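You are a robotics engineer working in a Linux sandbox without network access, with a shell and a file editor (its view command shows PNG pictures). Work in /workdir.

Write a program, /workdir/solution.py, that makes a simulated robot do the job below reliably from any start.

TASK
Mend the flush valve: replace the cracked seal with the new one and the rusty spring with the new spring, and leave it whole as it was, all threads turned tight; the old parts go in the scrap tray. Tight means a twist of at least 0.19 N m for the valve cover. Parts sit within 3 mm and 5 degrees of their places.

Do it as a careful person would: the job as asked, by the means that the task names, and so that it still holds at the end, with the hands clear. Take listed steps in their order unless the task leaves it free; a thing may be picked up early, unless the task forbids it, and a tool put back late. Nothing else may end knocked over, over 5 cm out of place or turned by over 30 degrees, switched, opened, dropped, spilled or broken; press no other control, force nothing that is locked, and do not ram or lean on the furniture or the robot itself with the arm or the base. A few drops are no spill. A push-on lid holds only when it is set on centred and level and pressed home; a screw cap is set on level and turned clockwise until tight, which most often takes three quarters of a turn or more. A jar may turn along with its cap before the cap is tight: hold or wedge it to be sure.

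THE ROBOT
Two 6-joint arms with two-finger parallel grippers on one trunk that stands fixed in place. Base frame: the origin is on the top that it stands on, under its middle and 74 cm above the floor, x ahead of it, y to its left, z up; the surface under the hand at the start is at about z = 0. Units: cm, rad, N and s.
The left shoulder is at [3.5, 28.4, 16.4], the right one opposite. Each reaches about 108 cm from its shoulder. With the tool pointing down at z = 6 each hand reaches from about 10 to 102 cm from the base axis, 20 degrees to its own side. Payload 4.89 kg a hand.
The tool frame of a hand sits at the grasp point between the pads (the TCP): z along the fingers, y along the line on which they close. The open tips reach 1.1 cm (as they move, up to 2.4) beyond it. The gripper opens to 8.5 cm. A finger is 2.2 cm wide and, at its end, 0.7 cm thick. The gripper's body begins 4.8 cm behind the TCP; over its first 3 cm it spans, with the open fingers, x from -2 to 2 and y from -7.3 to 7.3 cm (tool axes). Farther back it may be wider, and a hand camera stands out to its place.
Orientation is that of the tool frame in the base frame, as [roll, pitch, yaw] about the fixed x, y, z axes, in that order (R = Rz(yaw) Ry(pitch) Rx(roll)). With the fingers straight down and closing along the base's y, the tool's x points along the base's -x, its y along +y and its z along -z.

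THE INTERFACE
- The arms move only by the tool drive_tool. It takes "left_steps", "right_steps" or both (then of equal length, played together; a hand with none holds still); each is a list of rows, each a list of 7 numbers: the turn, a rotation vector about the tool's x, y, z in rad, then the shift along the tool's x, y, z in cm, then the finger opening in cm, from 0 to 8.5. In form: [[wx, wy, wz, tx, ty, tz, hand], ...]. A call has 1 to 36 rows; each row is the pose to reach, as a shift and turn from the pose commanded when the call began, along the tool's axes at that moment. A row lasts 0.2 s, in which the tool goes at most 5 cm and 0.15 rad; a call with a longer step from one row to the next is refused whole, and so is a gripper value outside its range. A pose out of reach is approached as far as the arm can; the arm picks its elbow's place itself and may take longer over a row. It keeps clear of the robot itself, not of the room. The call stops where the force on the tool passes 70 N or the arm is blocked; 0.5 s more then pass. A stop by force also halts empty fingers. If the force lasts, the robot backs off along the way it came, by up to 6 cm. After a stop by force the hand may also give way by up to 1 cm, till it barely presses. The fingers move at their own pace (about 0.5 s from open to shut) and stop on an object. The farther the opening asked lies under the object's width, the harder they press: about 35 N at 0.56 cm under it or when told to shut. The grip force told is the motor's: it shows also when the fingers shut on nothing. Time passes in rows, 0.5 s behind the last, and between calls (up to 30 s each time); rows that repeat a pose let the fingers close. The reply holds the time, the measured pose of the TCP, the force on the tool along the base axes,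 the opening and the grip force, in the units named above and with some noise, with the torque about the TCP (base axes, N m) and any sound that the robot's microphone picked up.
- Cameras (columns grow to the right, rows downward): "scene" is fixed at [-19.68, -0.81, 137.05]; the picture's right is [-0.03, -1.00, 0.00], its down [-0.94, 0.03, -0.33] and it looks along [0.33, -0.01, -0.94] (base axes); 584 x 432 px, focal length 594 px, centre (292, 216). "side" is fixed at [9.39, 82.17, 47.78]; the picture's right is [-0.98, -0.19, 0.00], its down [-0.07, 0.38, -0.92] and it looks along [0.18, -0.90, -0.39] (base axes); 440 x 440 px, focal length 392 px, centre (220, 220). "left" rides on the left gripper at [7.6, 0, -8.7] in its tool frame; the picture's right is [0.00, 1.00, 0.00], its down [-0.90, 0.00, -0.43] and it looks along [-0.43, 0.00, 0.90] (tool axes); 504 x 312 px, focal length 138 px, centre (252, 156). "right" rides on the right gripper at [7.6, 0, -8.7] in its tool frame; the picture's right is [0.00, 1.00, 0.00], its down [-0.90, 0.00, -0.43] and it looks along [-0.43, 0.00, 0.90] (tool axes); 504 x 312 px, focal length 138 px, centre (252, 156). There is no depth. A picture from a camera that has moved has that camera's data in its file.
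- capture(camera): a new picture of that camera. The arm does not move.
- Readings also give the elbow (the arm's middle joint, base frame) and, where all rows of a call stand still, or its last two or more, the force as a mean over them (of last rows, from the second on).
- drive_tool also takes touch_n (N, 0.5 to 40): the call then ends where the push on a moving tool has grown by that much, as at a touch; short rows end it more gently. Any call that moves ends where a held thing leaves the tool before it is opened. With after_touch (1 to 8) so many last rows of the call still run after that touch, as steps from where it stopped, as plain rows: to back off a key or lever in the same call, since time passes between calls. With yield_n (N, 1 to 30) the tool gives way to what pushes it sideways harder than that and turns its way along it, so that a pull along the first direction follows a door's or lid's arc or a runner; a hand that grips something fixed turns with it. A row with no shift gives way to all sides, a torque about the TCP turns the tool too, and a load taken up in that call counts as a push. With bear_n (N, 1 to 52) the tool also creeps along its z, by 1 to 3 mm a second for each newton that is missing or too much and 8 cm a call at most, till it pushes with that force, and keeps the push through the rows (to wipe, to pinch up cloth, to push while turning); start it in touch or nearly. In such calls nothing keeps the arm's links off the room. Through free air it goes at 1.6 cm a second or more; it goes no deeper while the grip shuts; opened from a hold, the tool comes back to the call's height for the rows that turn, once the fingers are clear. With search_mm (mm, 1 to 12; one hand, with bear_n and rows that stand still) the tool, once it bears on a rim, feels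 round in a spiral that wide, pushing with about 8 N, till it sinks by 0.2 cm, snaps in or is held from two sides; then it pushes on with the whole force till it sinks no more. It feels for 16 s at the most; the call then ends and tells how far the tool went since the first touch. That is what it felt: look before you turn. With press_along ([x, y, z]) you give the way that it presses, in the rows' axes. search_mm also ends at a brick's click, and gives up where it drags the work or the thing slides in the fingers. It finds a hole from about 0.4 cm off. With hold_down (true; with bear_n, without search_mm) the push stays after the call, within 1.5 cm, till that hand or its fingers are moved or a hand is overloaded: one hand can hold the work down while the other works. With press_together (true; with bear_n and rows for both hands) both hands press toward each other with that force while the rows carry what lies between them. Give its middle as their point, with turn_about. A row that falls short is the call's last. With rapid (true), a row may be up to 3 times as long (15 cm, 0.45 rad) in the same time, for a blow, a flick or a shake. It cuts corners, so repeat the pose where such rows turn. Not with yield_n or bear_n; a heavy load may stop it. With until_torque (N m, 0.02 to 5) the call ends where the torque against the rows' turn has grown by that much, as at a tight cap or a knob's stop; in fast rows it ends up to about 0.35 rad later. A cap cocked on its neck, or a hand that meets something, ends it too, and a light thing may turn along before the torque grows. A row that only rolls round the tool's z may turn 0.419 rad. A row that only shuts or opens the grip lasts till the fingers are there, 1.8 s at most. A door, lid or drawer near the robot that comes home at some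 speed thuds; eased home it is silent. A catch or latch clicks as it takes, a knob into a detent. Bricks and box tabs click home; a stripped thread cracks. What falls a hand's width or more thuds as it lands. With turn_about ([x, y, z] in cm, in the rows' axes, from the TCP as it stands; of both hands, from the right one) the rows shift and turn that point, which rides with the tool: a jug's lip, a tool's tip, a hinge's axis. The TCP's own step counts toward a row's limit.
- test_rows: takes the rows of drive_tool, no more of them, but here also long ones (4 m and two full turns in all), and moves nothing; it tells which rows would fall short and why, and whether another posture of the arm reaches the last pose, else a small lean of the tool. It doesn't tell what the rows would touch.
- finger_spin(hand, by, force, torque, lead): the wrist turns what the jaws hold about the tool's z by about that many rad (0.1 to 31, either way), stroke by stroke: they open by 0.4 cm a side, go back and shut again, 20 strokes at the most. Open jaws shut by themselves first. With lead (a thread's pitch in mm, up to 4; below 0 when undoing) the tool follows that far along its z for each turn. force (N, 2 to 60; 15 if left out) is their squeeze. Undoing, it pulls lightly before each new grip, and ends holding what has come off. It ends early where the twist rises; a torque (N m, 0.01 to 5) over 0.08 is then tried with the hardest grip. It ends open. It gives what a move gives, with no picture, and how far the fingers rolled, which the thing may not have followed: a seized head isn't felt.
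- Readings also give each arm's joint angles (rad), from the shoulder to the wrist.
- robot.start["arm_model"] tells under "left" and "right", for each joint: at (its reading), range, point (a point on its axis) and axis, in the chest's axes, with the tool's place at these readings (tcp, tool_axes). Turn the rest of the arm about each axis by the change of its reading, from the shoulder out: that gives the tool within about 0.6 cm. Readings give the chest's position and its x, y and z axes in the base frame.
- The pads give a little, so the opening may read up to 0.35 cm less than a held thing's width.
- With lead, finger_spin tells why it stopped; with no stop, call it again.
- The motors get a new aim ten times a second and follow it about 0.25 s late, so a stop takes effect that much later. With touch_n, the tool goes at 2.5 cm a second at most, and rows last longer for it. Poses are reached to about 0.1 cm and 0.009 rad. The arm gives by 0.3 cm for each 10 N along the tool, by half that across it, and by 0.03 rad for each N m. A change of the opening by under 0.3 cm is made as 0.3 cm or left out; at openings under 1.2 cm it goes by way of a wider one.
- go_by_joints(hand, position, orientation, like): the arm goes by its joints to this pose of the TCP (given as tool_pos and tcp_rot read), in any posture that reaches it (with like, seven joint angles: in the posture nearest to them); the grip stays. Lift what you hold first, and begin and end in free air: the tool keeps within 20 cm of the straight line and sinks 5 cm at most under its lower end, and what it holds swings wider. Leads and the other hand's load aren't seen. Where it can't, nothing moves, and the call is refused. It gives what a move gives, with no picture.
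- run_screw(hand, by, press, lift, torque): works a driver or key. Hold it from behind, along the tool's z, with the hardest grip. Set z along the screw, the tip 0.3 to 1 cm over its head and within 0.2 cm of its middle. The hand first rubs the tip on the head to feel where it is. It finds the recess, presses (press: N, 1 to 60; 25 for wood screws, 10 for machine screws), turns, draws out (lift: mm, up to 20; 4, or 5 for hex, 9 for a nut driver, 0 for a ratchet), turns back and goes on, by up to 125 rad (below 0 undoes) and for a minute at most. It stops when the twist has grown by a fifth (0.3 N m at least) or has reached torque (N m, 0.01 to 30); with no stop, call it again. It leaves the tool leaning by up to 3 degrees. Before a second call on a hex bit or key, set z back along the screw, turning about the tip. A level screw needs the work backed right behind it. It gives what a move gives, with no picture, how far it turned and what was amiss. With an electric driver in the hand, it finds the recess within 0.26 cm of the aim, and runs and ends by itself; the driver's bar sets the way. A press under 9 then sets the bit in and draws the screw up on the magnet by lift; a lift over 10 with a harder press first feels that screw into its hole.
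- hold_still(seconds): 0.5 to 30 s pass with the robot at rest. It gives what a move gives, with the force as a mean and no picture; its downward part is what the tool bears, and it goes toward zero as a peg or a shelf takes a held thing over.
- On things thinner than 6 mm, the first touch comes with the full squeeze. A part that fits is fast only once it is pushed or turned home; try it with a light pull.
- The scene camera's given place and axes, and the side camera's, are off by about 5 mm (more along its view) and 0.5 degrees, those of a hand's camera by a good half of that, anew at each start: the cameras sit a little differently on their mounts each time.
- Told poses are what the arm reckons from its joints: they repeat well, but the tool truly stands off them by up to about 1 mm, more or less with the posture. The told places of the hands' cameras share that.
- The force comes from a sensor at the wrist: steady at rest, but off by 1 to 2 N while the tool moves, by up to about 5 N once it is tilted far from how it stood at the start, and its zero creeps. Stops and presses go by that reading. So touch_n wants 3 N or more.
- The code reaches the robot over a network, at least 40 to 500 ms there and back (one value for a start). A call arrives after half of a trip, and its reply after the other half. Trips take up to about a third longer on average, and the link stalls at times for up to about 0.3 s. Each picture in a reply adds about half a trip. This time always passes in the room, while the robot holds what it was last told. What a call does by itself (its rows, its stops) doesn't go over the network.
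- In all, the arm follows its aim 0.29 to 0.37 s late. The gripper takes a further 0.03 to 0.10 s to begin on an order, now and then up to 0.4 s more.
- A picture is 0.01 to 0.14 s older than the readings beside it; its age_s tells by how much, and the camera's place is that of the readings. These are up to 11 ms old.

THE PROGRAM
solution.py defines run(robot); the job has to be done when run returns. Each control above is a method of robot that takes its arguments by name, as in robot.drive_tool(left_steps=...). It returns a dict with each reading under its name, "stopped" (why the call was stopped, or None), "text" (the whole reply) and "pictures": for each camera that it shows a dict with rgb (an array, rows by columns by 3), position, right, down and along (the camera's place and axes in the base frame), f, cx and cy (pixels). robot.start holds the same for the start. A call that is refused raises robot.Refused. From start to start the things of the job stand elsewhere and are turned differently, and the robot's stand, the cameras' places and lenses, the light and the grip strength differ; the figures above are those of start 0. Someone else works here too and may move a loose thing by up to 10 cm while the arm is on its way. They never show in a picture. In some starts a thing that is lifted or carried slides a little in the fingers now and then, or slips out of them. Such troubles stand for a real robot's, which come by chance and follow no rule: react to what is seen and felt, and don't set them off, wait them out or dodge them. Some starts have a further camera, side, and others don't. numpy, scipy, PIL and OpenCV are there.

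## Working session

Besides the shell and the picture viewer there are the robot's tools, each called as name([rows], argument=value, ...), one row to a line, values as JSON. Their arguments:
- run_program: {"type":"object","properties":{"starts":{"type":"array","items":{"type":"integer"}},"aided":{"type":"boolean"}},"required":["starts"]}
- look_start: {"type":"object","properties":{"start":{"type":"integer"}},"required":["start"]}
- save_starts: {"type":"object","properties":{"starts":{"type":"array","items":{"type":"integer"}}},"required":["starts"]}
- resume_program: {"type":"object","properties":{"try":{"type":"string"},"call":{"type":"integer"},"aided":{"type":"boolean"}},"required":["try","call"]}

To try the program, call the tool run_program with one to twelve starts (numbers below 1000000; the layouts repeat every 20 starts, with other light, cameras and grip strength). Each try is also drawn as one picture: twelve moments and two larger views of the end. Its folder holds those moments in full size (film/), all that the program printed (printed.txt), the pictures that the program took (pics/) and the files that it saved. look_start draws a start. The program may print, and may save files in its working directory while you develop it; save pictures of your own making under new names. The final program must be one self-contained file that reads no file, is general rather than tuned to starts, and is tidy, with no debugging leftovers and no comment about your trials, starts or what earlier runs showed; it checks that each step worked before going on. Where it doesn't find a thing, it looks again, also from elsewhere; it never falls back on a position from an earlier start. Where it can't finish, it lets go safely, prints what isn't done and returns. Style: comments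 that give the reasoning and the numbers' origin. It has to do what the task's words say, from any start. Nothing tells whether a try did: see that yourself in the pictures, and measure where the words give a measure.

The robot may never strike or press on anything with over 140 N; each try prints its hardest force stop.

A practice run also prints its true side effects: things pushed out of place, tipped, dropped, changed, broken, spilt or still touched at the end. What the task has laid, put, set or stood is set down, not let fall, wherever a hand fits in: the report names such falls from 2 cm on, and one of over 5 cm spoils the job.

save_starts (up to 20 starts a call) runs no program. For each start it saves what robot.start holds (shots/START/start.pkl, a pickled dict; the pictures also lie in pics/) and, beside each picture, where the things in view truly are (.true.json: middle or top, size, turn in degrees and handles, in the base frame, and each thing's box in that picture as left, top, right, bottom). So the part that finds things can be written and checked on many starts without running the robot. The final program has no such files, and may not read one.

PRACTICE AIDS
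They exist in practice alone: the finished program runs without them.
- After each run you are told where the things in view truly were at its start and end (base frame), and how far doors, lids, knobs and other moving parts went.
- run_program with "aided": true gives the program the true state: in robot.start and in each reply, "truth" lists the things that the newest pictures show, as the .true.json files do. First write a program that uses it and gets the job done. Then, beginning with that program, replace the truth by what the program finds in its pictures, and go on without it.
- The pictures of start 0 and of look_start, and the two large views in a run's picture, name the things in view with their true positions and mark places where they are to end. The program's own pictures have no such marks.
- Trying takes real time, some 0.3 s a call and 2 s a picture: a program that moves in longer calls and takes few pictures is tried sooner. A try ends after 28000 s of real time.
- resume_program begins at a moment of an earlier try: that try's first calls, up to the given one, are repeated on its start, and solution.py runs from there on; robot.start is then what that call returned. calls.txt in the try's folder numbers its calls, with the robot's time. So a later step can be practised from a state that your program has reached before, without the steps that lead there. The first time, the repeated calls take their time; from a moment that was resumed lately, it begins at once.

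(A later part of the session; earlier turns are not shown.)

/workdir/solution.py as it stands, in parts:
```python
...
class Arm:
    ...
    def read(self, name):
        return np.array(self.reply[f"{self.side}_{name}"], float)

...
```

```bash
cd /workdir && sed -n 1,400p src/d_job.py
```

```text
# ------------------------------------------------------------------------------------ the job

class Bench:
    """What stands where, and how an arm gets about without touching it."""

    def __init__(self, robot, parts):
        self.robot, self.parts = robot, parts
        self.valve = self.tray = self.leaflet = None    # each (middle, yaw)
        self.pipe_sides = (-1, 1)
        self.ground = plane(BENCH, 60, 1.0)
        self.bare = np.zeros(self.ground.shape[:2], bool)

    def fixed_views(self):
        """New pictures from the cameras that don't ride on a hand."""
        views = []
        for name in ("scene", "side"):
            if name in self.robot.start["pictures"]:
                with suppress(Setback):
                    views.append(View(self.robot.capture(camera=name)["pictures"][name]))
        return views

    def valve_solids(self, stack=True):
        middle, yaw = self.valve
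        solids = [Solid(middle, PLATE[2] + 0.25, size=PLATE, yaw=yaw), Solid(middle, 8.5, 2.9)]
        # The inlet pipe stands 8 cm out of the body, across the plate.
        solids += [Solid(middle + side * 4 * heading(yaw + np.pi / 2), 7.3, size=(3.2, 8), yaw=yaw, bottom=3.6)
                   for side in self.pipe_sides]
        return solids + [Solid(middle, 15.7, 2.9), Solid(middle, 18.9, 1.7)] * stack

    def tray_solids(self):
        """The tray's four walls."""
        middle, yaw = self.tray
        return [Solid(middle + (TRAY[k % 2] / 2 - 0.2) * heading(yaw + k * np.pi / 2), TRAY[2],
                      size=(0.4, TRAY[1 - k % 2]), yaw=yaw + k * np.pi / 2) for k in range(4)]

    def solids(self, but=None, valve=True):
        """Everything on the bench, leaving out one part or the valve where the hand is meant to meet it."""
        # The foot, bracket and pole of the robot's head, and the feet of its arms.
        solids = [Solid([0, 0], 8, 4.7), Solid([-0.5, 0], 11.5, size=(15, 5), bottom=8), Solid([0, 0], 30, 1.5)]
        solids += [Solid(model["point"][0], 22, 7.0) for model in self.robot.start["arm_model"].values()]
        if self.valve and valve:
            solids += self.valve_solids()
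        if self.tray:
            solids += self.tray_solids()
        if self.leaflet:
            # Its slope as a flight of steps; the prop reaches 5 cm further back.
            (middle, yaw), (width, depth, height) = self.leaflet, LEAFLET
            for share in np.arange(8) / 8:
                front, back = (share - 0.5) * depth, depth / 2 + 5
                solids.append(Solid(middle + (front + back) / 2 * heading(yaw), (share + 1 / 8) * height, 1.0,
                                    size=(back - front, width), yaw=yaw))
        return solids + [part.solid() for part in self.parts
                         if part is not but and part.where in ("bench", "tray") and part.sure]

    def floor(self, place):
        """The height of what a part rests on at that place."""
        for (middle, yaw), size, height in ((self.valve, PLATE, PLATE[2]), (self.tray, TRAY, TRAY_FLOOR)):
            if Solid(middle, 0, size=size, yaw=yaw).level_distance(place) < 0:
                return height
        return 0.0

    def screens(self, but):
        """The solids that can hide a part or be taken for it. It may lie on the plate, so of that only the bolts."""
        screens = [solid for solid in self.solids(but) if solid.top > PLATE[2] + 0.3 or solid.radius > 0]
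        screens += [Solid(head, head[2], 0.4, bottom=PLATE[2]) for head in self.valve[0] + turned(BOLTS, self.valve[1])]
        if but.colour is rust:      # shadows in the tray have that very tone
            screens.append(Solid(self.tray[0], TRAY[2], size=TRAY, yaw=self.tray[1]))
        return screens

    def sightings(self, views, part, near, reach):
        """Places where the part seems to be, likeliest first. Bare mat there in another view speaks against one."""
        screens, found = self.screens(part), []
        for view in views:
            for doubt, place, _ in find_blobs(view, part, near, reach, screens):
                patch = plane(at_height(place, part.height / 2), 2.5, 0.25)     # the cameras differ by up to 2 cm
                doubt += sum(other.shows(patch, screens).all() and mat(other.tones(patch)).mean() > 0.98
                             for other in views)
                if doubt < 2 and apart(place, near) < reach:
                    found.append((doubt, place))
        return [place for _, place in sorted(found, key=lambda item: item[0])]

    def review(self, view):
        """Note the bare ground that the view shows, and follow up parts that someone has moved."""
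        self.bare |= mat(view.tones(self.ground)) & view.shows(self.ground)
        for part in self.parts:
            if part.where != "bench" or part.place is None:
                continue
            top = plane(part.place + part.profile[1] * UP, part.width / 2 + 0.5, 0.2)
            if (apart(part.place, view.eye) < 1.2 * (view.eye[2] - part.height)
                    and view.shows(top, self.screens(part)).all() and mat(view.tones(top)).mean() > 0.95):
                part.sure = False
            if not part.sure:
                for place in self.sightings([view], part, part.place, 13)[:1]:
                    part.place, part.sure = place, True

    def parking_places(self, arm, part):
        """Bare spots for the part, best first: near the valve, with room for the hand all round."""
        room = cv2.distanceTransform(cv2.medianBlur(np.uint8(self.bare), 3), cv2.DIST_L2, 5)
        cost = apart(self.ground, self.valve[0]) + 2 * np.maximum(28 - apart(self.ground, arm.base), 0)
        cost += 4 * np.maximum(16 - self.ground[..., 0], 0) + 2 * np.maximum(apart(self.ground, arm.base) - 65, 0)
        for solid in self.solids(part):
            gap = solid.level_distance(self.ground)
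            room = np.minimum(room, gap)
            cost += 3 * np.maximum(part.width / 2 + (9 if max(solid.top, part.height) > 5 else 6) - gap, 0)
        cost[room < part.width / 2 + 3.5] = np.inf
        places = []
        while len(places) < 6 and np.isfinite(cost.min()):
            places.append(self.ground.reshape(-1, 3)[cost.argmin()])
            cost[apart(self.ground, places[-1]) < 6] = np.inf
        return places

    def route(self, arm, goal):
        """Poses that lead up, across and down to the goal, if possible 2 cm clear of all things; or None."""
        start, solids = arm.pose, self.solids()
        turn = wrap(goal[3] - start[3])
        # Nothing loose is taller than the cover, so going over that height misses what was moved unseen.
        lowest = (10 + (np.linalg.norm(arm.hold) if arm.load else 2.5)) * (apart(start, goal) > 9)
        level = max(start[2], goal[2], lowest)
        heights = np.r_[np.arange(level, max(level, 44) + 1, 4), np.arange(level - 4, max(lowest, start[2]), -4)]
        widest, best = 0.1, None
        for swing in (0, 14):       # a way that bends outward keeps off the robot's own feet
            for angle in (turn, turn - np.copysign(2 * np.pi, turn)):
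                end = np.r_[goal[:3], start[3] + angle, goal[4]]
                for height in heights:
                    first, last = arm.raised(start, height), arm.raised(end, height)
                    bend = arm.raised((first + last) / 2 + [swing, 0, 0, 0, 0], height)
                    poses = np.array([first] + between(first, bend, 2, 0.15) + between(bend, last, 2, 0.15))
                    if np.abs(np.diff(arm.links(poses)[2])).max() > 1:      # across the last joint's stop
                        continue
                    way = [first] + [bend] * (not np.allclose(bend, (first + last) / 2)) + [last, end]
                    gaps = arm.clearance(poses, arm.opening, solids)
                    # It may begin or end closer to something, but not come closer on the way.
                    ends = [gap for gap, pose in ((gaps[0], start), (gaps[-1], end)) if abs(height - pose[2]) < 1]
                    if gaps.min() >= max(min([2.0] + ends), -1) - 0.05:
                        return way
                    if gaps.min() > widest:
                        widest, best = gaps.min(), way
        return best

    def approach(self, arm, choices, opening, solids):
        """Go to the first pose of the best choice (a list of poses for the work there); return it, or None.

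        Best is the one with most room, up to 2.5 cm, and then the one with least turning of the wrist.
        """
        twist_now = arm.links(arm.pose[None])[2][0]
        ranked = []
        for poses in choices:
            dense = np.array(poses[:1] + [p for a, b in zip(poses, poses[1:]) for p in between(a, b, 2.5, 0.3)])
            over = np.array([poses[0] + rise * RISE for rise in np.arange(0, max(22 - poses[0][2], 1), 4)])
            gap = arm.clearance(np.vstack([dense, over]), opening, solids).min()
            twist, spare = arm.links(dense)[2:]
            if gap > 0.15 and spare.min() > 1.5:
                ranked.append((min(gap, 2.5) - 0.3 * abs(twist[0] - twist_now)
                               - max(np.abs(twist).max() - 2.0, 0), poses))
        for _, poses in sorted(ranked, key=lambda item: -item[0])[:24]:
            way = self.route(arm, poses[0])
            if way:
                poses = [pose + (way[-1][3] - poses[0][3]) * ROLL for pose in poses]
                # The work is tried 0.5 cm to each side as well, since the last look may shift it.
                sways = [poses[-1] + [*(0.5 * side), 0, 0] for side in heading(np.arange(4) * np.pi / 2)]
                if arm.reaches(way + poses[1:] + sways):
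                    arm.move(*way, opening=None if arm.load else opening)
                    return poses
        return None

    def go(self, arm, choices, opening, solids):
        """The same where there is nothing else to try."""
        poses = self.approach(arm, choices, opening, solids)
        if poses is None:
            raise NoWay(f"the {arm.side} arm finds no clear way")
        return poses


class Job:
    def __init__(self, robot):
        self.robot = robot
        self.button = Part("push button", 3.4, 2.3, 16.5, grey, lean=0.0)
        self.cover = Part("valve cover", 5.5, 8.3, 7.3, grey, lean=0.0)
        self.retainer = Part("spring retainer", 2.55, 1.0, 14.0, blue)
        self.old_spring = Part("rusty spring", 1.85, 2.0, 12.0, rust, bore=1.3)
        self.strainer = Part("strainer", 3.05, 1.1, 10.9, white)
        self.piston = Part("piston", 3.55, 1.4, 9.5, brass)
        self.old_seal = Part("cracked seal", 3.8, 1.0, 8.5, grey)
        self.new_seal = Part("new seal", 3.8, 1.0, 8.5, red, where="bench")
        self.new_spring = Part("new spring", 1.85, 2.0, 12.0, grey, where="bench", bore=1.3)
        self.steps = [(self.button, "bench"), (self.cover, "bench"), (self.retainer, "bench"),
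                      (self.old_spring, "tray"), (self.strainer, "bench"), (self.piston, "bench"),
                      (self.old_seal, "tray")]
        self.steps += [(part, "stem") for part in (self.new_seal, self.piston, self.strainer, self.new_spring,
                                                   self.retainer, self.cover, self.button)]
        self.undone = 0.0       # how far the cover has risen on its thread
        self.bench = Bench(robot, list(dict.fromkeys(part for part, _ in self.steps)))
        self.arm, self.idle = Arm(robot, "right"), Arm(robot, "left")

    # Finding things

    def rest(self, arm):
        """Fold the arm up, out of the other's way."""
        arm.move(self.bench.go(arm, [arm.resting], WIDE, self.bench.solids())[1])

    def change_arms(self):
        self.rest(self.arm)
        self.arm, self.idle = self.idle, self.arm
        self.arm.move(self.arm.resting[0])

    def look_down(self, point, height, lean=0.0):
        """A picture from plumb over the point, at that height or, where there is no room, higher."""
        for rise, lean in ((0, lean), (8, LEAN), (12, 0.0)):
            choices = [[pose_for(at_height(point, height + rise), EYE, bearing, lean)] for bearing in BEARINGS]
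            if self.bench.approach(self.arm, choices, WIDE, self.bench.solids()):
                return self.arm.look()
        raise NoWay(f"the {self.arm.side} arm can't look where it should")

    def sweep(self):
        """Pictures from high over one part of the bench after another."""
        for point in ((25, 0), (28, -20), (28, 20), (45, 0), (40, -38), (40, 38), (12, -14), (12, 14)):
            with suppress(NoWay):
                yield self.look_down(point, 42)

    def find_fixtures(self, views):
        """Look for valve and tray as far as they aren't known, and tell whether both are now."""
        bench = self.bench
        bench.valve = bench.valve or find_rectangle(views, navy, PLATE, at_height(BENCH, PLATE[2]), 55)
        bench.tray = bench.tray or find_rectangle(views, orange, TRAY, at_height(BENCH, TRAY[2] / 2), 55)
        return bench.valve and bench.tray

    def find_valve(self):
        """Close pictures of the valve. Where one arm doesn't get them, the other searches anew."""
        for _ in range(3):
            try:
                if self.find_fixtures([]) or any(self.find_fixtures([view]) for view in self.sweep()):
                    return self.gauge()
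            except Setback as setback:
                print(f"Setback: {setback}.")
            self.change_arms()
            self.bench.valve = None
        raise GiveUp("the valve or the scrap tray is nowhere to be seen")

    def survey(self):
        """Find valve, tray, leaflet and new parts, and choose the arm."""
        bench, views = self.bench, []
        for name, read in (("scene", View), (self.arm.side, self.arm.view), (self.idle.side, self.idle.view)):
            with suppress(Setback):
                views.append(read(self.robot.start["pictures"][name]))
        bench.leaflet = find_leaflet(views)
        # No camera sees what the elbows would meet, but the leaflet is propped up on the bench's wall side.
        self.arm.wall_behind = self.idle.wall_behind = not bench.leaflet or bench.leaflet[0][0] < self.arm.base[0]
        # The free ground is on the side away from the tray, so the arm of that side does the work.
        if self.find_fixtures(views) and bench.tray[0][1] < bench.valve[0][1]:
            self.arm, self.idle = self.idle, self.arm
        self.rest(self.idle)
        close = self.find_valve()
        bench.leaflet = find_leaflet(views + close)
        middle, yaw = bench.valve
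        ends = {side: plane(at_height(middle + side * 6.5 * heading(yaw + np.pi / 2), 5.5), 0.6, 0.3) for side in (-1, 1)}
        bench.pipe_sides = [min(ends, key=lambda side: sum(
            (mat(view.tones(ends[side])) & view.shows(ends[side])).mean() for view in views[:1] + close))]
        for part in (self.new_seal, self.new_spring):
            for place in bench.sightings(views[:1] + close, part, middle, 42)[:1]:
                part.place, part.sure = place, True
        for view in views + close:
            bench.bare |= mat(view.tones(bench.ground)) & view.shows(bench.ground)

    def roll_room(self):
        """How far the upright hand can roll from here, clockwise (below 0) and anticlockwise."""
        arm, solids = self.arm, self.bench.solids(valve=False)
        limits = []
        for sense in (-1, 1):
            angles = sense * np.arange(0, 6, 0.1)
            poses = arm.pose + angles[:, None] * ROLL
            clear = (arm.clearance(poses, WIDE, solids) > 1) & (arm.links(poses)[3] > 1)
            angles = angles[np.logical_and.accumulate(clear)]
            limits.append(next((a for a in angles[::-4] if arm.reaches([arm.pose + a * ROLL])), 0.0))
        return limits

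    def gauge(self):
        """Measure the valve's axis for this arm. Seen from all round it, the camera's own error cancels."""
        arm, bench = self.arm, self.bench
        over = at_height(bench.valve[0], 23.5)      # the open tips pass 3.5 cm over the button
        bench.go(arm, [[np.r_[over, bearing, 0]] for bearing in BEARINGS], WIDE, bench.solids())
        low, high = self.roll_room()
        span = min(high - low, 1.5 * np.pi)
        views = []
        for angle in [(low + high + span) / 2] + [-span / 3] * 3:
            arm.roll(angle)
            views.append(arm.look())
        plate = find_rectangle(views, navy, PLATE, at_height(over, PLATE[2]), 14)
        if plate is None:
            raise Setback("the valve isn't where it seemed to be")
        arm.bolts = []
        for view in views:
            yaw = arm.learn(view, *plate)
        if len(arm.bolts) < 6:
            arm.stems = None
            raise Setback("too few of the valve's bolts can be seen")
        bench.valve = arm.stems[0], yaw
        for view in views:
            view.axes, view.eye = corrected(*view.told, arm.mount)
        return views

    def leads(self, part):
        """Places to look for the part: where it was, then what ever wider looks suggest."""
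        bench = self.bench
        if part.sure:
            yield part.place
        part.sure = False
        if part.place is not None:
            last = part.place
            with suppress(NoWay):
                yield from bench.sightings([self.look_down(last, 34)], part, last, 24)[:2]
        yield from bench.sightings(bench.fixed_views(), part, bench.valve[0], 55)[:3]
        for view in self.sweep():
            yield from bench.sightings([view] + bench.fixed_views()[:1], part, view.eye, 40)[:2]

    def locate(self, part):
        """Find the part, looking from so high that the hand is clear of it however it lies."""
        tried, beyond_reach = [], None
        for place in self.leads(part):
            if any(apart(place, other) < 2 for other in tried):
                continue
            tried.append(place)
            for _ in range(3):
                try:
                    view = self.look_down(place, 25, part.lean)
                except NoWay as no_way:
                    beyond_reach = no_way
                    break
                self.bench.review(view)
                blobs = find_blobs(view, part, place, 14, self.bench.screens(part))
                if not blobs:
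                    break
                offset, place = apart(blobs[0][1], place), blobs[0][1]
                if offset < 1.5:
                    part.place, part.sure = at_height(place, self.bench.floor(place)), True
                    if part.upset:
                        top, _ = find_circle(view, part.place + part.height * UP, part.radii, 0.7)
                        part.turns, part.lying = find_posture(view, part, top, blobs[0][2])
                    return self.examine(part, view)
            part.sure = False
        raise beyond_reach or Lost(f"the {part.name} is nowhere to be seen")

    def examine(self, part, view):
        """Measure the part in a picture from plumb above, where an upright one shows true circles."""
        blobs = find_blobs(view, part, part.place, 8, self.bench.screens(part))
        if not blobs or apart(blobs[0][1], part.place) > 1.5:
            raise Setback(f"the {part.name} isn't where it was")
        place = at_height(blobs[0][1], part.place[2])
        top, clear = find_circle(view, place + part.height * UP, part.radii, 0.7)
        print(f"  sees the {part.name} at {np.round(top[:2], 2)}, doubt {blobs[0][0]:.2f} clear {clear:.2f}", part.turns, part.lying)
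        part.place = top - part.height * UP if part.lying is None else place

    # Taking parts

    def go_over_stem(self, part):
        """Bring the hand over the stem, turned so that it can go down to the part's seat."""
        arm, solids = self.arm, self.bench.solids(valve=False)
        hold, high = (arm.hold, OVER_STEM) if arm.load else (part.hold(part.lean), OVER_STEM + 1.2 * (not part.lean))
        choices = [[pose_for(arm.stem(part, z, bearing), hold, bearing, part.lean) for z in (high, min(part.seat, 8.5))]
                   for bearing in BEARINGS]
        known = [poses for poses in choices if part.lean and arm.tips_at(poses[0][3])]
        if not self.bench.approach(arm, known, part.opening, solids):
            self.bench.go(arm, choices, part.opening, solids)

    def grip_on_stem(self, part):
        """Take hold of the topmost part on its seat."""
        arm = self.arm
        self.go_over_stem(part)
        view = arm.look()
        arm.learn(view, *self.bench.valve)
        self.bench.review(view)
        if part in (self.retainer, self.strainer, self.piston):     # on these the dark tip stands out
            tip, clear = find_circle(view, at_height(arm.stems[1], STEM_TOP), [0.3, 0.35, 0.4], 0.35)
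            print(f"  tip {np.round(tip[:2], 2)} bolts {np.round(arm.stems[1][:2], 2)} clear {clear:.2f}")
            if clear > 0.4:
                arm.tips_at(arm.pose[3]).append(tip)
        seat = arm.stem(part, part.seat + min(self.undone, THREAD) * (part is self.cover))
        if arm.move(pose_for(seat, part.hold(part.lean), arm.pose[3], part.lean), step=BRISK, touch_n=6):
            raise Setback(f"the hand met something on its way down to the {part.name}")
        arm.grip(part, seat)

    def take_off(self, part):
        """Lift the topmost part off the stem."""
        arm = self.arm
        self.grip_on_stem(part)
        if part is self.cover:
            self.unscrew()
        if part is self.button:
            arm.plumb((1.2, 0.3))       # a push fit: the arm's give makes this up to 40 N
        if arm.plumb((OVER_STEM - arm.load_place()[2], BRISK), touch_n=15):
            raise Setback(f"the {part.name} sticks on the stem")

    def regrip_cover(self, angle):
        """Let go of the cover, roll the hand by that angle, and grip it again at the proper height."""
        arm, cover = self.arm, self.cover
        place = arm.stem(cover, cover.seat + np.clip(self.undone, 0, THREAD))
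        arm.release("stem")
        arm.roll(angle, place[2] + cover.hold(0.0)[2] - arm.pose[2])
        arm.grip(cover, place)

    def unscrew(self):
```

```bash
cd /workdir && sed -n 400,800p src/d_job.py; cat dev/x4.py dev/wrap.py
```

```text
    def unscrew(self):
        """Undo the cover stroke by stroke, rising with its thread, till a light pull lifts it."""
        arm = self.arm
        back, ahead = self.roll_room()
        stroke = ahead - back
        for _ in range(12):
            if self.undone > THREAD:
                level = arm.pose[2]
                if not arm.plumb((0.8, 0.2), touch_n=8):        # its weight is 2.4 N
                    return
                arm.plumb((level - arm.pose[2], BRISK))
            self.regrip_cover(back)
            arm.roll(stroke, np.clip(THREAD - self.undone, 0, PITCH * stroke / (2 * np.pi)))
            self.undone += PITCH * stroke / (2 * np.pi)
            back = -stroke
        raise Setback("the valve cover doesn't come off")

    @staticmethod
    def gripping(part, bearing, lean):
        """Poses for a last look at the part, for the fingertips 1.5 cm over its top, and for the grip.

        The hand comes in along its fingers, the way that takes least room.
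        """
        low = pose_for(part.place, part.hold(lean), bearing, lean)
        entry = low.copy()
        entry[:3] -= tool_axes(low)[:, 2] * (min(part.profile[1], 3.7) + 1.5) / np.cos(lean)
        return [entry if lean else pose_for(part.place + (part.profile[1] + 15) * UP, EYE, bearing, 0.0), entry, low]

    def pick_up(self, part, first_guess=True):
        """Take the part from where it was found; with its own lean if there is room. Returns the lean."""
        arm, bench = self.arm, self.bench
        bearings = BEARINGS if part.lying is None else (part.lying, part.lying + np.pi)
        for lean in dict.fromkeys([0.0 if part.turns else part.lean, 0.0, LEAN / 2, LEAN, TIP_FROM]):
            choices = [self.gripping(part, bearing, lean) for bearing in bearings]
            if bench.approach(arm, choices, part.opening, bench.solids(part)):
                break
        else:
            raise NoWay(f"the {arm.side} hand has no room to grip the {part.name}")
        self.examine(part, arm.look())
        _, entry, low = self.gripping(part, arm.pose[3], lean)
        arm.move(entry, entry, step=2.5)
        if arm.move(low, step=0.4, touch_n=4):
            raise Setback(f"the hand met something on its way down to the {part.name}")
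        try:
            arm.grip(part, part.place)
        except Missed:
            if part.lying is None or not first_guess:
                raise
            # A lying part may have been caught by its ends: its outline doesn't always tell them from its sides.
            arm.move(entry, step=1.5)
            part.lying += np.pi / 2
            return self.pick_up(part, False)
        arm.move(entry, step=1.5)
        return lean

    def fetch(self, part):
        """End with the part upright in the hand, held as the stem needs it. Out of a corner it is moved first."""
        for _ in range(5):
            self.locate(part)
            lean = self.pick_up(part)
            if not part.turns and lean == part.lean and part.place[2] < PLATE[2]:
                return
            self.park(part.turns)
        raise Setback(f"the {part.name} can't be stood upright")

    # Putting parts down

    def lower_onto(self, floor):
        """Lower the held part till it rests, and check that it does so at about the floor's height."""
        arm, part = self.arm, self.arm.load
        # It may sit higher in the fingers than reckoned, so the way ends only where they would touch down.
        beyond = max(part.profile[1] - 3.7, 0) + 0.6
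        if not arm.plumb((floor + 0.8 - arm.load_place()[2], BRISK), (-0.8 - beyond, GENTLE), touch_n=3.5):
            raise Setback(f"the {part.name} found nothing to rest on")
        print(f"  rests at {arm.load_place()[2] - floor:.2f}")
        # It may have slid down in the fingers, but not by more than they held of it.
        if arm.load_place()[2] > floor + min(0.8 * part.profile[1], 2):
            raise Setback(f"something is in the way under the {part.name}")

    def park(self, turns=0):
        """Set the held part on a bare spot of the bench, and give it that many quarter turns there."""
        arm, part = self.arm, self.arm.load
        for place in self.bench.parking_places(arm, part):
            choices = [[pose_for(place + z * UP, arm.hold, bearing, arm.pose[4]) for z in (4, 0)] for bearing in BEARINGS]
            if turns:
                choices = [poses + self.tipping(part, place, poses[0][3]) for poses in choices]
            if self.bench.approach(arm, choices, part.opening, self.bench.solids()):
                self.lower_onto(0)
                arm.release("bench")
                part.place[2], part.lying = 0, None if part.lying is None else arm.pose[3]
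                for _ in range(turns):
                    self.tip_over(part)
                return
        raise NoWay(f"there is no room for the {part.name}")

    @staticmethod
    def tipping(part, place, bearing):
        """Poses that give the part a quarter turn: over it, gripping it, lifted, turned, and set down.

        It is held as deep as lets the pads' one corner clear the bench before, and the other after.
        """
        (length, height), tip = part.profile, tip_reach(part.width)
        down, ahead = (-tool_axes([0, 0, 0, 0, lean])[2] for lean in (TIP_FROM, TIP_TO))
        middle = (down * (down @ [-PAD, 0, tip] - min(height / 2 - 0.2, 1.4))
                  + ahead * (ahead @ [PAD, 0, tip] - min(length / 2 - 0.1, 1.4)))
        high = np.hypot(length, height) / 2 + 1.2
        stages = [(height + 2, TIP_FROM), (height / 2, TIP_FROM), (high, TIP_FROM), (high, TIP_TO), (length / 2, TIP_TO)]
        return [pose_for(place + z * UP, middle, bearing, lean) for z, lean in stages]

    def tip_over(self, part):
        """Give the part that was just set down a quarter turn about the line on which the fingers close."""
        arm = self.arm
        over, low, lifted, tipped, rested = self.tipping(part, part.place, arm.pose[3])
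        arm.move(arm.pose + 2 * RISE, over, opening=part.opening)
        arm.move(low, step=0.35, touch_n=4)
        arm.grip(part, part.place)
        arm.move(lifted, tipped, step=1.5)
        arm.hold = (part.place - rested[:3]) @ tool_axes(rested)
        part.lying = rested[3] if part.lying is None else None
        self.lower_onto(0)
        arm.release("bench")
        part.place[2] = 0

    def find_tray(self):
        """Look at the tray again, since it is loose and may have been moved. Returns the picture."""
        arm, bench = self.arm, self.bench
        if arm.load:
            # From 10 cm short of it, so that the shut fingers don't hide it.
            choices = [[pose_for(at_height(bench.tray[0] - 10 * heading(bearing), 26), EYE, bearing, arm.pose[4])]
                       for bearing in BEARINGS]
            bench.go(arm, choices, arm.opening, bench.solids())
            view = arm.look()
        else:
            view = self.look_down(bench.tray[0], 25, arm.pose[4])
        tray = find_rectangle([view], orange, TRAY, at_height(bench.tray[0], 0.8 * TRAY[2]), 24)
        tray = tray or find_rectangle([view] + bench.fixed_views(), orange, TRAY, at_height(BENCH, TRAY[2] / 2), 55)
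        if tray is None:
            raise NoWay(f"the {arm.side} arm doesn't get to see the scrap tray")
        for part in bench.parts:
            if part.where == "tray" and apart(tray[0], bench.tray[0]) > 2.5:    # more than two looks differ by
                part.place = part.place + tray[0] - bench.tray[0]
        bench.tray = tray
        return view

    def scrap(self):
        """Set the held part down in the tray, where the fingers have most room to open."""
        arm, part = self.arm, self.arm.load
        self.find_tray()
        middle, yaw = self.bench.tray
        opening = arm.read("finger_gap") + 1.0
        # The small spring goes toward one end, which leaves the rest to the seal.
        shifts = (-3.6, 3.6) if part is self.old_spring else (-3, -2, -1, 1, 2, 3)
        choices = [[pose_for(at_height(middle + shift * heading(yaw), z), arm.hold, yaw + bearing, arm.pose[4])
                    for z in (TRAY[2] + 1, TRAY_FLOOR)] for shift in shifts for bearing in BEARINGS]
        self.bench.go(arm, choices, opening, self.bench.solids())
        self.lower_onto(TRAY_FLOOR)
        arm.release("bench", opening)
        self.find_tray()
        if self.bench.floor(part.place) != TRAY_FLOOR:
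            raise Setback(f"the scrap tray isn't under the {part.name}")
        part.where = "tray"

    # Building up

    def thread_on(self, meets, rests):
        """Lead the held part over the stem's tip and down; its underside's heights then are given."""
        arm, part = self.arm, self.arm.load
        slid = min(0.8 * part.height, 0.5 * (meets - rests))
        for attempt in range(5):
            # The bore has only 0.1 cm of play. Where it lands on the tip, the hand feels round for the way in.
            aim = arm.stem(part, meets + 0.6) + 0.2 * (attempt > 1) * heading(2.1 * attempt)
            touched = arm.move(pose_for(aim, arm.hold, arm.pose[3], part.lean), step=BRISK, touch_n=6)
            if touched or arm.plumb((-1.3, 0.15), touch_n=6):
                if arm.load_place()[2] > rests + slid:
                    print("  feels")
                    arm.send([[0] * 6 + [arm.opening]] * 2, bear_n=7, search_mm=5, press_along=(-UP @ arm.axes).tolist())
            for _ in range(2):      # a first stop may come from rubbing on the stem
                depth = arm.load_place()[2] - rests
                if depth > 0.25:
                    touched = arm.plumb((min(0.6 - depth, 0), BRISK), (-min(depth, 0.6) - 0.6, GENTLE), touch_n=7)
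            print(f"  on the stem at {arm.load_place()[2] - rests:.2f} {touched}")
            if arm.load_place()[2] < rests + slid:
                return
            if arm.plumb((max(meets + 0.6 - arm.load_place()[2], 0.6), BRISK), touch_n=15):
                break
        raise Setback(f"the {part.name} doesn't go down the stem")

    def fit_ring(self):
        """See how the held ring sits in the fingers, and lead it to its seat."""
        arm, part = self.arm, self.arm.load
        view = arm.look()
        arm.learn(view, *self.bench.valve)
        top = arm.load_place() + part.height * UP
        seen, clear = find_circle(view, top, part.radii, 0.7)
        print(f"  in the hand {np.round(turned(seen - top, -arm.pose[3])[:2], 2)} clear {clear:.2f}")
        if clear > 0.3:
            arm.hold = arm.in_tool(seen - part.height * UP)
        self.thread_on(STEM_TOP, part.seat)
        arm.release("stem")

    def fit_cover(self):
        """Set the cover on its thread, run it down clockwise, and tighten it by the measured twist."""
        arm, cover = self.arm, self.cover
        arm.settle()
        self.thread_on(STEM_TOP - cover.height + 0.6, cover.seat + THREAD)     # its roof is 0.6 cm thick
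        self.undone = THREAD
        ahead, back = self.roll_room()
        stroke = back - ahead
        for _ in range(12):
            self.regrip_cover(back)
            before = arm.links(arm.pose[None])[2][0]
            snug = arm.roll(-stroke, step=0.3, bear_n=4, until_torque=0.15)
            back = abs(arm.links(arm.pose[None])[2][0] - before)
            self.undone -= PITCH * back / (2 * np.pi)
            if snug:
                break
        print(f"  snug with {self.undone:.2f} to go")
        self.regrip_cover(back)
        arm.release("stem")
        idle = arm.read("torque")[2]
        arm.grip(cover, arm.stem(cover, cover.seat))
        # The twist rises over the last half radian, to 0.4 N m where the cover bottoms.
        twists = [0.0]
        while len(twists) < 20 and twists[-1] < 0.42:
            arm.roll(-0.06)
            twists.append(arm.read("torque")[2] - idle)
        print(f"  twists {np.round(twists, 2)}")
        arm.release("stem")
        # Cocked on its thread it would also be stiff, but a turn or more too soon.
        if max(twists) < TIGHT or self.undone > PITCH:
            raise Setback("the valve cover doesn't get tight")

    def fit_button(self):
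        """Set the button on the stem's tip, press it home with the fingertips, and try it with a light pull."""
        arm, button = self.arm, self.button
        arm.settle()
        self.thread_on(STEM_TOP, button.seat + 0.1)
        holding = arm.pose
        holding[2] = button.seat + button.hold(0.0)[2]
        over = holding + (button.seat + button.height + tip_reach(0) + 0.6 - holding[2]) * RISE
        # A push fit takes up to 24 N, more than a weak grip would pass on.
        for push in (24, 32):
            arm.release("stem")
            arm.move(over, over, opening=0.0)
            arm.settle()
            arm.plumb((-2.2, 0.2), touch_n=push)
            print(f"  pressed at {arm.pose[2] - tip_reach(0):.2f}", arm.reply.get("heard"))
            arm.move(over)
            arm.set_fingers(button.opening)
            arm.move(holding, step=BRISK, touch_n=6)
            arm.grip(button, arm.stem(button, button.seat))
            # Home, it holds 19 N; loose, it would come along with its own 0.5 N.
            if arm.plumb((0.5, 0.06), touch_n=4):
                arm.release("stem")
                return
            arm.plumb((-0.7, GENTLE), touch_n=4)
        raise Setback("the push button doesn't snap home")

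    # The whole

    def lies_well(self, part, goal):
        """Find a part that has gone astray on its way to bench or tray, and tell whether it got there even so."""
        bench = self.bench
        if goal == "tray" and apart(part.place, bench.tray[0]) < 20:
            view = self.find_tray()
            place = find_in_tray(view, part, bench.tray, bench.solids(part))
            if place is not None and not (part.sure and bench.floor(part.place) != TRAY_FLOOR):
                part.place, part.sure = place, True
                return True
        self.locate(part)
        return (bench.floor(part.place) == TRAY_FLOOR) == (goal == "tray")

    def attempt(self, part, goal):
        """One try at bringing the part from wherever it is to the bench, the tray or the stem."""
        if self.arm.stems is None:
            self.gauge()
        if part.where == "stem":
            self.take_off(part)
        elif goal == "stem":
            self.fetch(part)
        elif self.lies_well(part, goal):
            part.where = goal
            return
        else:
            self.pick_up(part)
        if goal == "bench":
            self.park()
        elif goal == "tray":
            self.scrap()
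        else:
            self.go_over_stem(part)
            {self.cover: self.fit_cover, self.button: self.fit_button}.get(part, self.fit_ring)()
            self.back_off()

    def transfer(self, part, goal):
        """Bring one part to its goal, beginning anew after each setback; tell whether it got there."""
        far = self.bench.tray[0] if goal == "tray" else part.place if goal == "stem" else None
        # Beyond 72 cm a leaning hand has few bearings left.
        swap = far is not None and apart(far, self.arm.base) > 72 > apart(far, self.idle.base)
        tries = 0
        while tries < 10 and self.arm.reply["time_s"] < TIME_LIMIT:
            try:
                if tries:
                    self.let_go()
                if swap:
                    self.change_arms()
                self.attempt(part, goal)
                return True
            except Setback as setback:
                print(f"Setback: {setback}.")
                tries += 3 if isinstance(setback, Lost) else 1
                swap = isinstance(setback, (NoWay, Lost))       # the other arm reaches and sees other places
                self.take_stock(part, setback)
        return False

    def take_stock(self, part, setback):
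        """Note where the part is likeliest to be after the setback."""
        valve = self.bench.valve[0]
        if isinstance(setback, Slipped):
            self.arm.release("stem" if apart(self.arm.load_place(), valve) < 0.6 else "bench")
            part.place[2], part.sure, part.turns, part.lying = 0, False, 0, None
        elif isinstance(setback, Missed) and part.where == "stem":
            part.where, part.place, part.sure = "bench", valve, False
        elif isinstance(setback, Lost) and part.place is not None and apart(part.place, valve) < 3:
            part.where = "stem"
        part.upset = True

    def back_off(self):
        """Lift the hand clear of the work. A part that sticks on the stem is left there, as far down as it goes."""
        arm = self.arm
        if apart(arm.pose, self.bench.valve[0]) > 3:
            arm.move(arm.raised(arm.pose, max(arm.pose[2], 8)))
        elif not arm.load:
            arm.plumb((max(STEM_TOP + 5 - arm.pose[2], 0), FAST))
        elif arm.plumb((max(OVER_STEM - arm.load_place()[2], 0), BRISK), touch_n=12):
            arm.plumb((arm.load.seat - arm.load_place()[2], 2 * GENTLE), touch_n=6)
            arm.release("stem")
            self.back_off()

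    def let_go(self):
        """Get the hand empty and clear, without dropping what it holds."""
        self.back_off()
        if self.arm.load:
            self.park()
            self.back_off()

    def mend(self):
        self.survey()
        for part, goal in list(self.steps):
            if self.transfer(part, goal):
                self.steps.remove((part, goal))
                print(f"{self.arm.reply['time_s']:.0f} s: the {part.name} is {'in' if goal == 'tray' else 'on'} the {goal}.")
            elif goal == "tray" and part.where != "stem":
                self.let_go()       # the valve can be mended all the same
            else:
                raise GiveUp(f"the {part.name} can't be brought to the {goal}")

    def set_down(self):
        """With no way to a better place, put what is held on whatever is under it."""
        if self.arm.load:
            self.arm.plumb((-0.5 - self.arm.load_place()[2], 2 * GENTLE), touch_n=4)
            self.arm.release("bench")
            self.back_off()

    def stand_down(self):
        """End with the hands empty and clear, however the job went."""
        for step in (self.let_go, self.set_down, lambda: self.rest(self.arm)):
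            try:
                step()
            except Setback as setback:
                print(f"Setback: {setback}.")
                if isinstance(setback, Slipped):
                    self.arm.load = None


def run(robot):
    job = Job(robot)
    try:
        job.mend()
    except (GiveUp, Setback) as reason:
        print(f"Giving up: {reason}.")
    job.stand_down()
    if job.steps:
        print("Not done:", ", ".join(f"the {part.name} to the {goal}" for part, goal in job.steps))
    else:
        print("The valve is mended.")

# dev only: lets go of chosen parts in mid-carry, to exercise the recovery
_PLAN={(10,-21):[('rusty spring',0),('new spring',0)],(10,-23):[('valve cover',0)],(35,-27):[('push button',0),('push button',1)],
       (20,-23):[('cracked seal',0),('strainer',1)],(10,10):[('valve cover',1)],(24,-17):[('spring retainer',0),('new seal',0),('piston',1)],
       (22,-12):[('new spring',0),('push button',1)],(39,-17):[('rusty spring',0),('valve cover',1)],(13,-15):[('strainer',0),('cracked seal',0),('spring retainer',1)]}
_move=Arm.move; _cnt={}
def _mv(self,*poses,**kw):
    T={t['name']:t for t in self.robot.start['truth']}; plan=_PLAN.get(tuple(np.round(T['new seal']['centre'][:2]).astype(int)),[])
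    if self.load and _sys._getframe(1).f_code.co_name=='approach' and apart(poses[0],poses[-1])>8:
        n=_cnt[self.load.name]=_cnt.get(self.load.name,-1)+1
        if (self.load.name,n) in plan:
            mid=0.5*poses[0]+0.5*poses[-2]; _move(self,poses[0]); start=self.pose; start[3]=mid[3]-wrap(mid[3]-start[3])
            path=between(start,mid,3.5,TURN_STEP)+between(mid,poses[-2],3.5,TURN_STEP)[:2]; self.opening=WIDE; print('DROP',self.load.name,np.round(mid,1))
            self.send(self.rows_for(path,[0]*(len(path)-3)+[WIDE]*3)); self.set_fingers(0.0)
    return _move(self,*poses,**kw)
Arm.move=_mv


# ---- development wrapper: logging and watchdog only
import time as _t, pickle as _pk, sys as _sys, signal as _sg, traceback as _tb, builtins as _bi
cv2.setNumThreads(1)
_LOG=[]; _T0=_t.time(); _LIMIT=1300; _sg.alarm(_LIMIT+200); _out=open('log.txt','w')
def print(*a): _bi.print(f'[{len(_LOG)}]',*a,file=_out,flush=True)
class _Spy:
    def __init__(s,r): s.r=r; s.start=r.start; s.Refused=r.Refused
    def __getattr__(s,n):
        f=getattr(s.r,n)
        def call(**kw):
            if _t.time()-_T0>_LIMIT: raise RuntimeError('watchdog')
            t=_t.time(); o=f(**kw)
            st=[x.name for x in _tb.extract_stack()[:-1] if x.filename.endswith('solution.py') and x.name not in('run','mend','<genexpr>','send')]
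            e={k:v for k,v in o.items() if k not in('text','pictures')}
            e['pictures']={c:dict(p,rgb=cv2.imencode('.png',p['rgb'])[1]) for c,p in o['pictures'].items()}
            _LOG.append(dict(n=n,kw=kw,o=e,st=st,t=t-_T0,dt=_t.time()-t))
            s.truth=o.pop('truth',None) or getattr(s,'__dict__').get('truth')
            return o
        return call
_run=run
def run(robot):
    try: _run(_Spy(robot))
    except BaseException: print(_tb.format_exc()); _bi.print('CRASH')
    finally:
        _pk.dump((robot.start,_LOG),open('log.pkl','wb')); _bi.print('real',round(_t.time()-_T0),'cpu',round(_t.process_time()),open('log.txt').read().splitlines()[-1:])
```

```bash
cd /workdir && sed -i 's/_LIMIT=1300/_LIMIT=2200/' dev/wrap.py && cat src/*.py dev/x4.py dev/wrap.py > solution.py && python -c "import ast;ast.parse(open('solution.py').read())"
```

```text
(no output)
```

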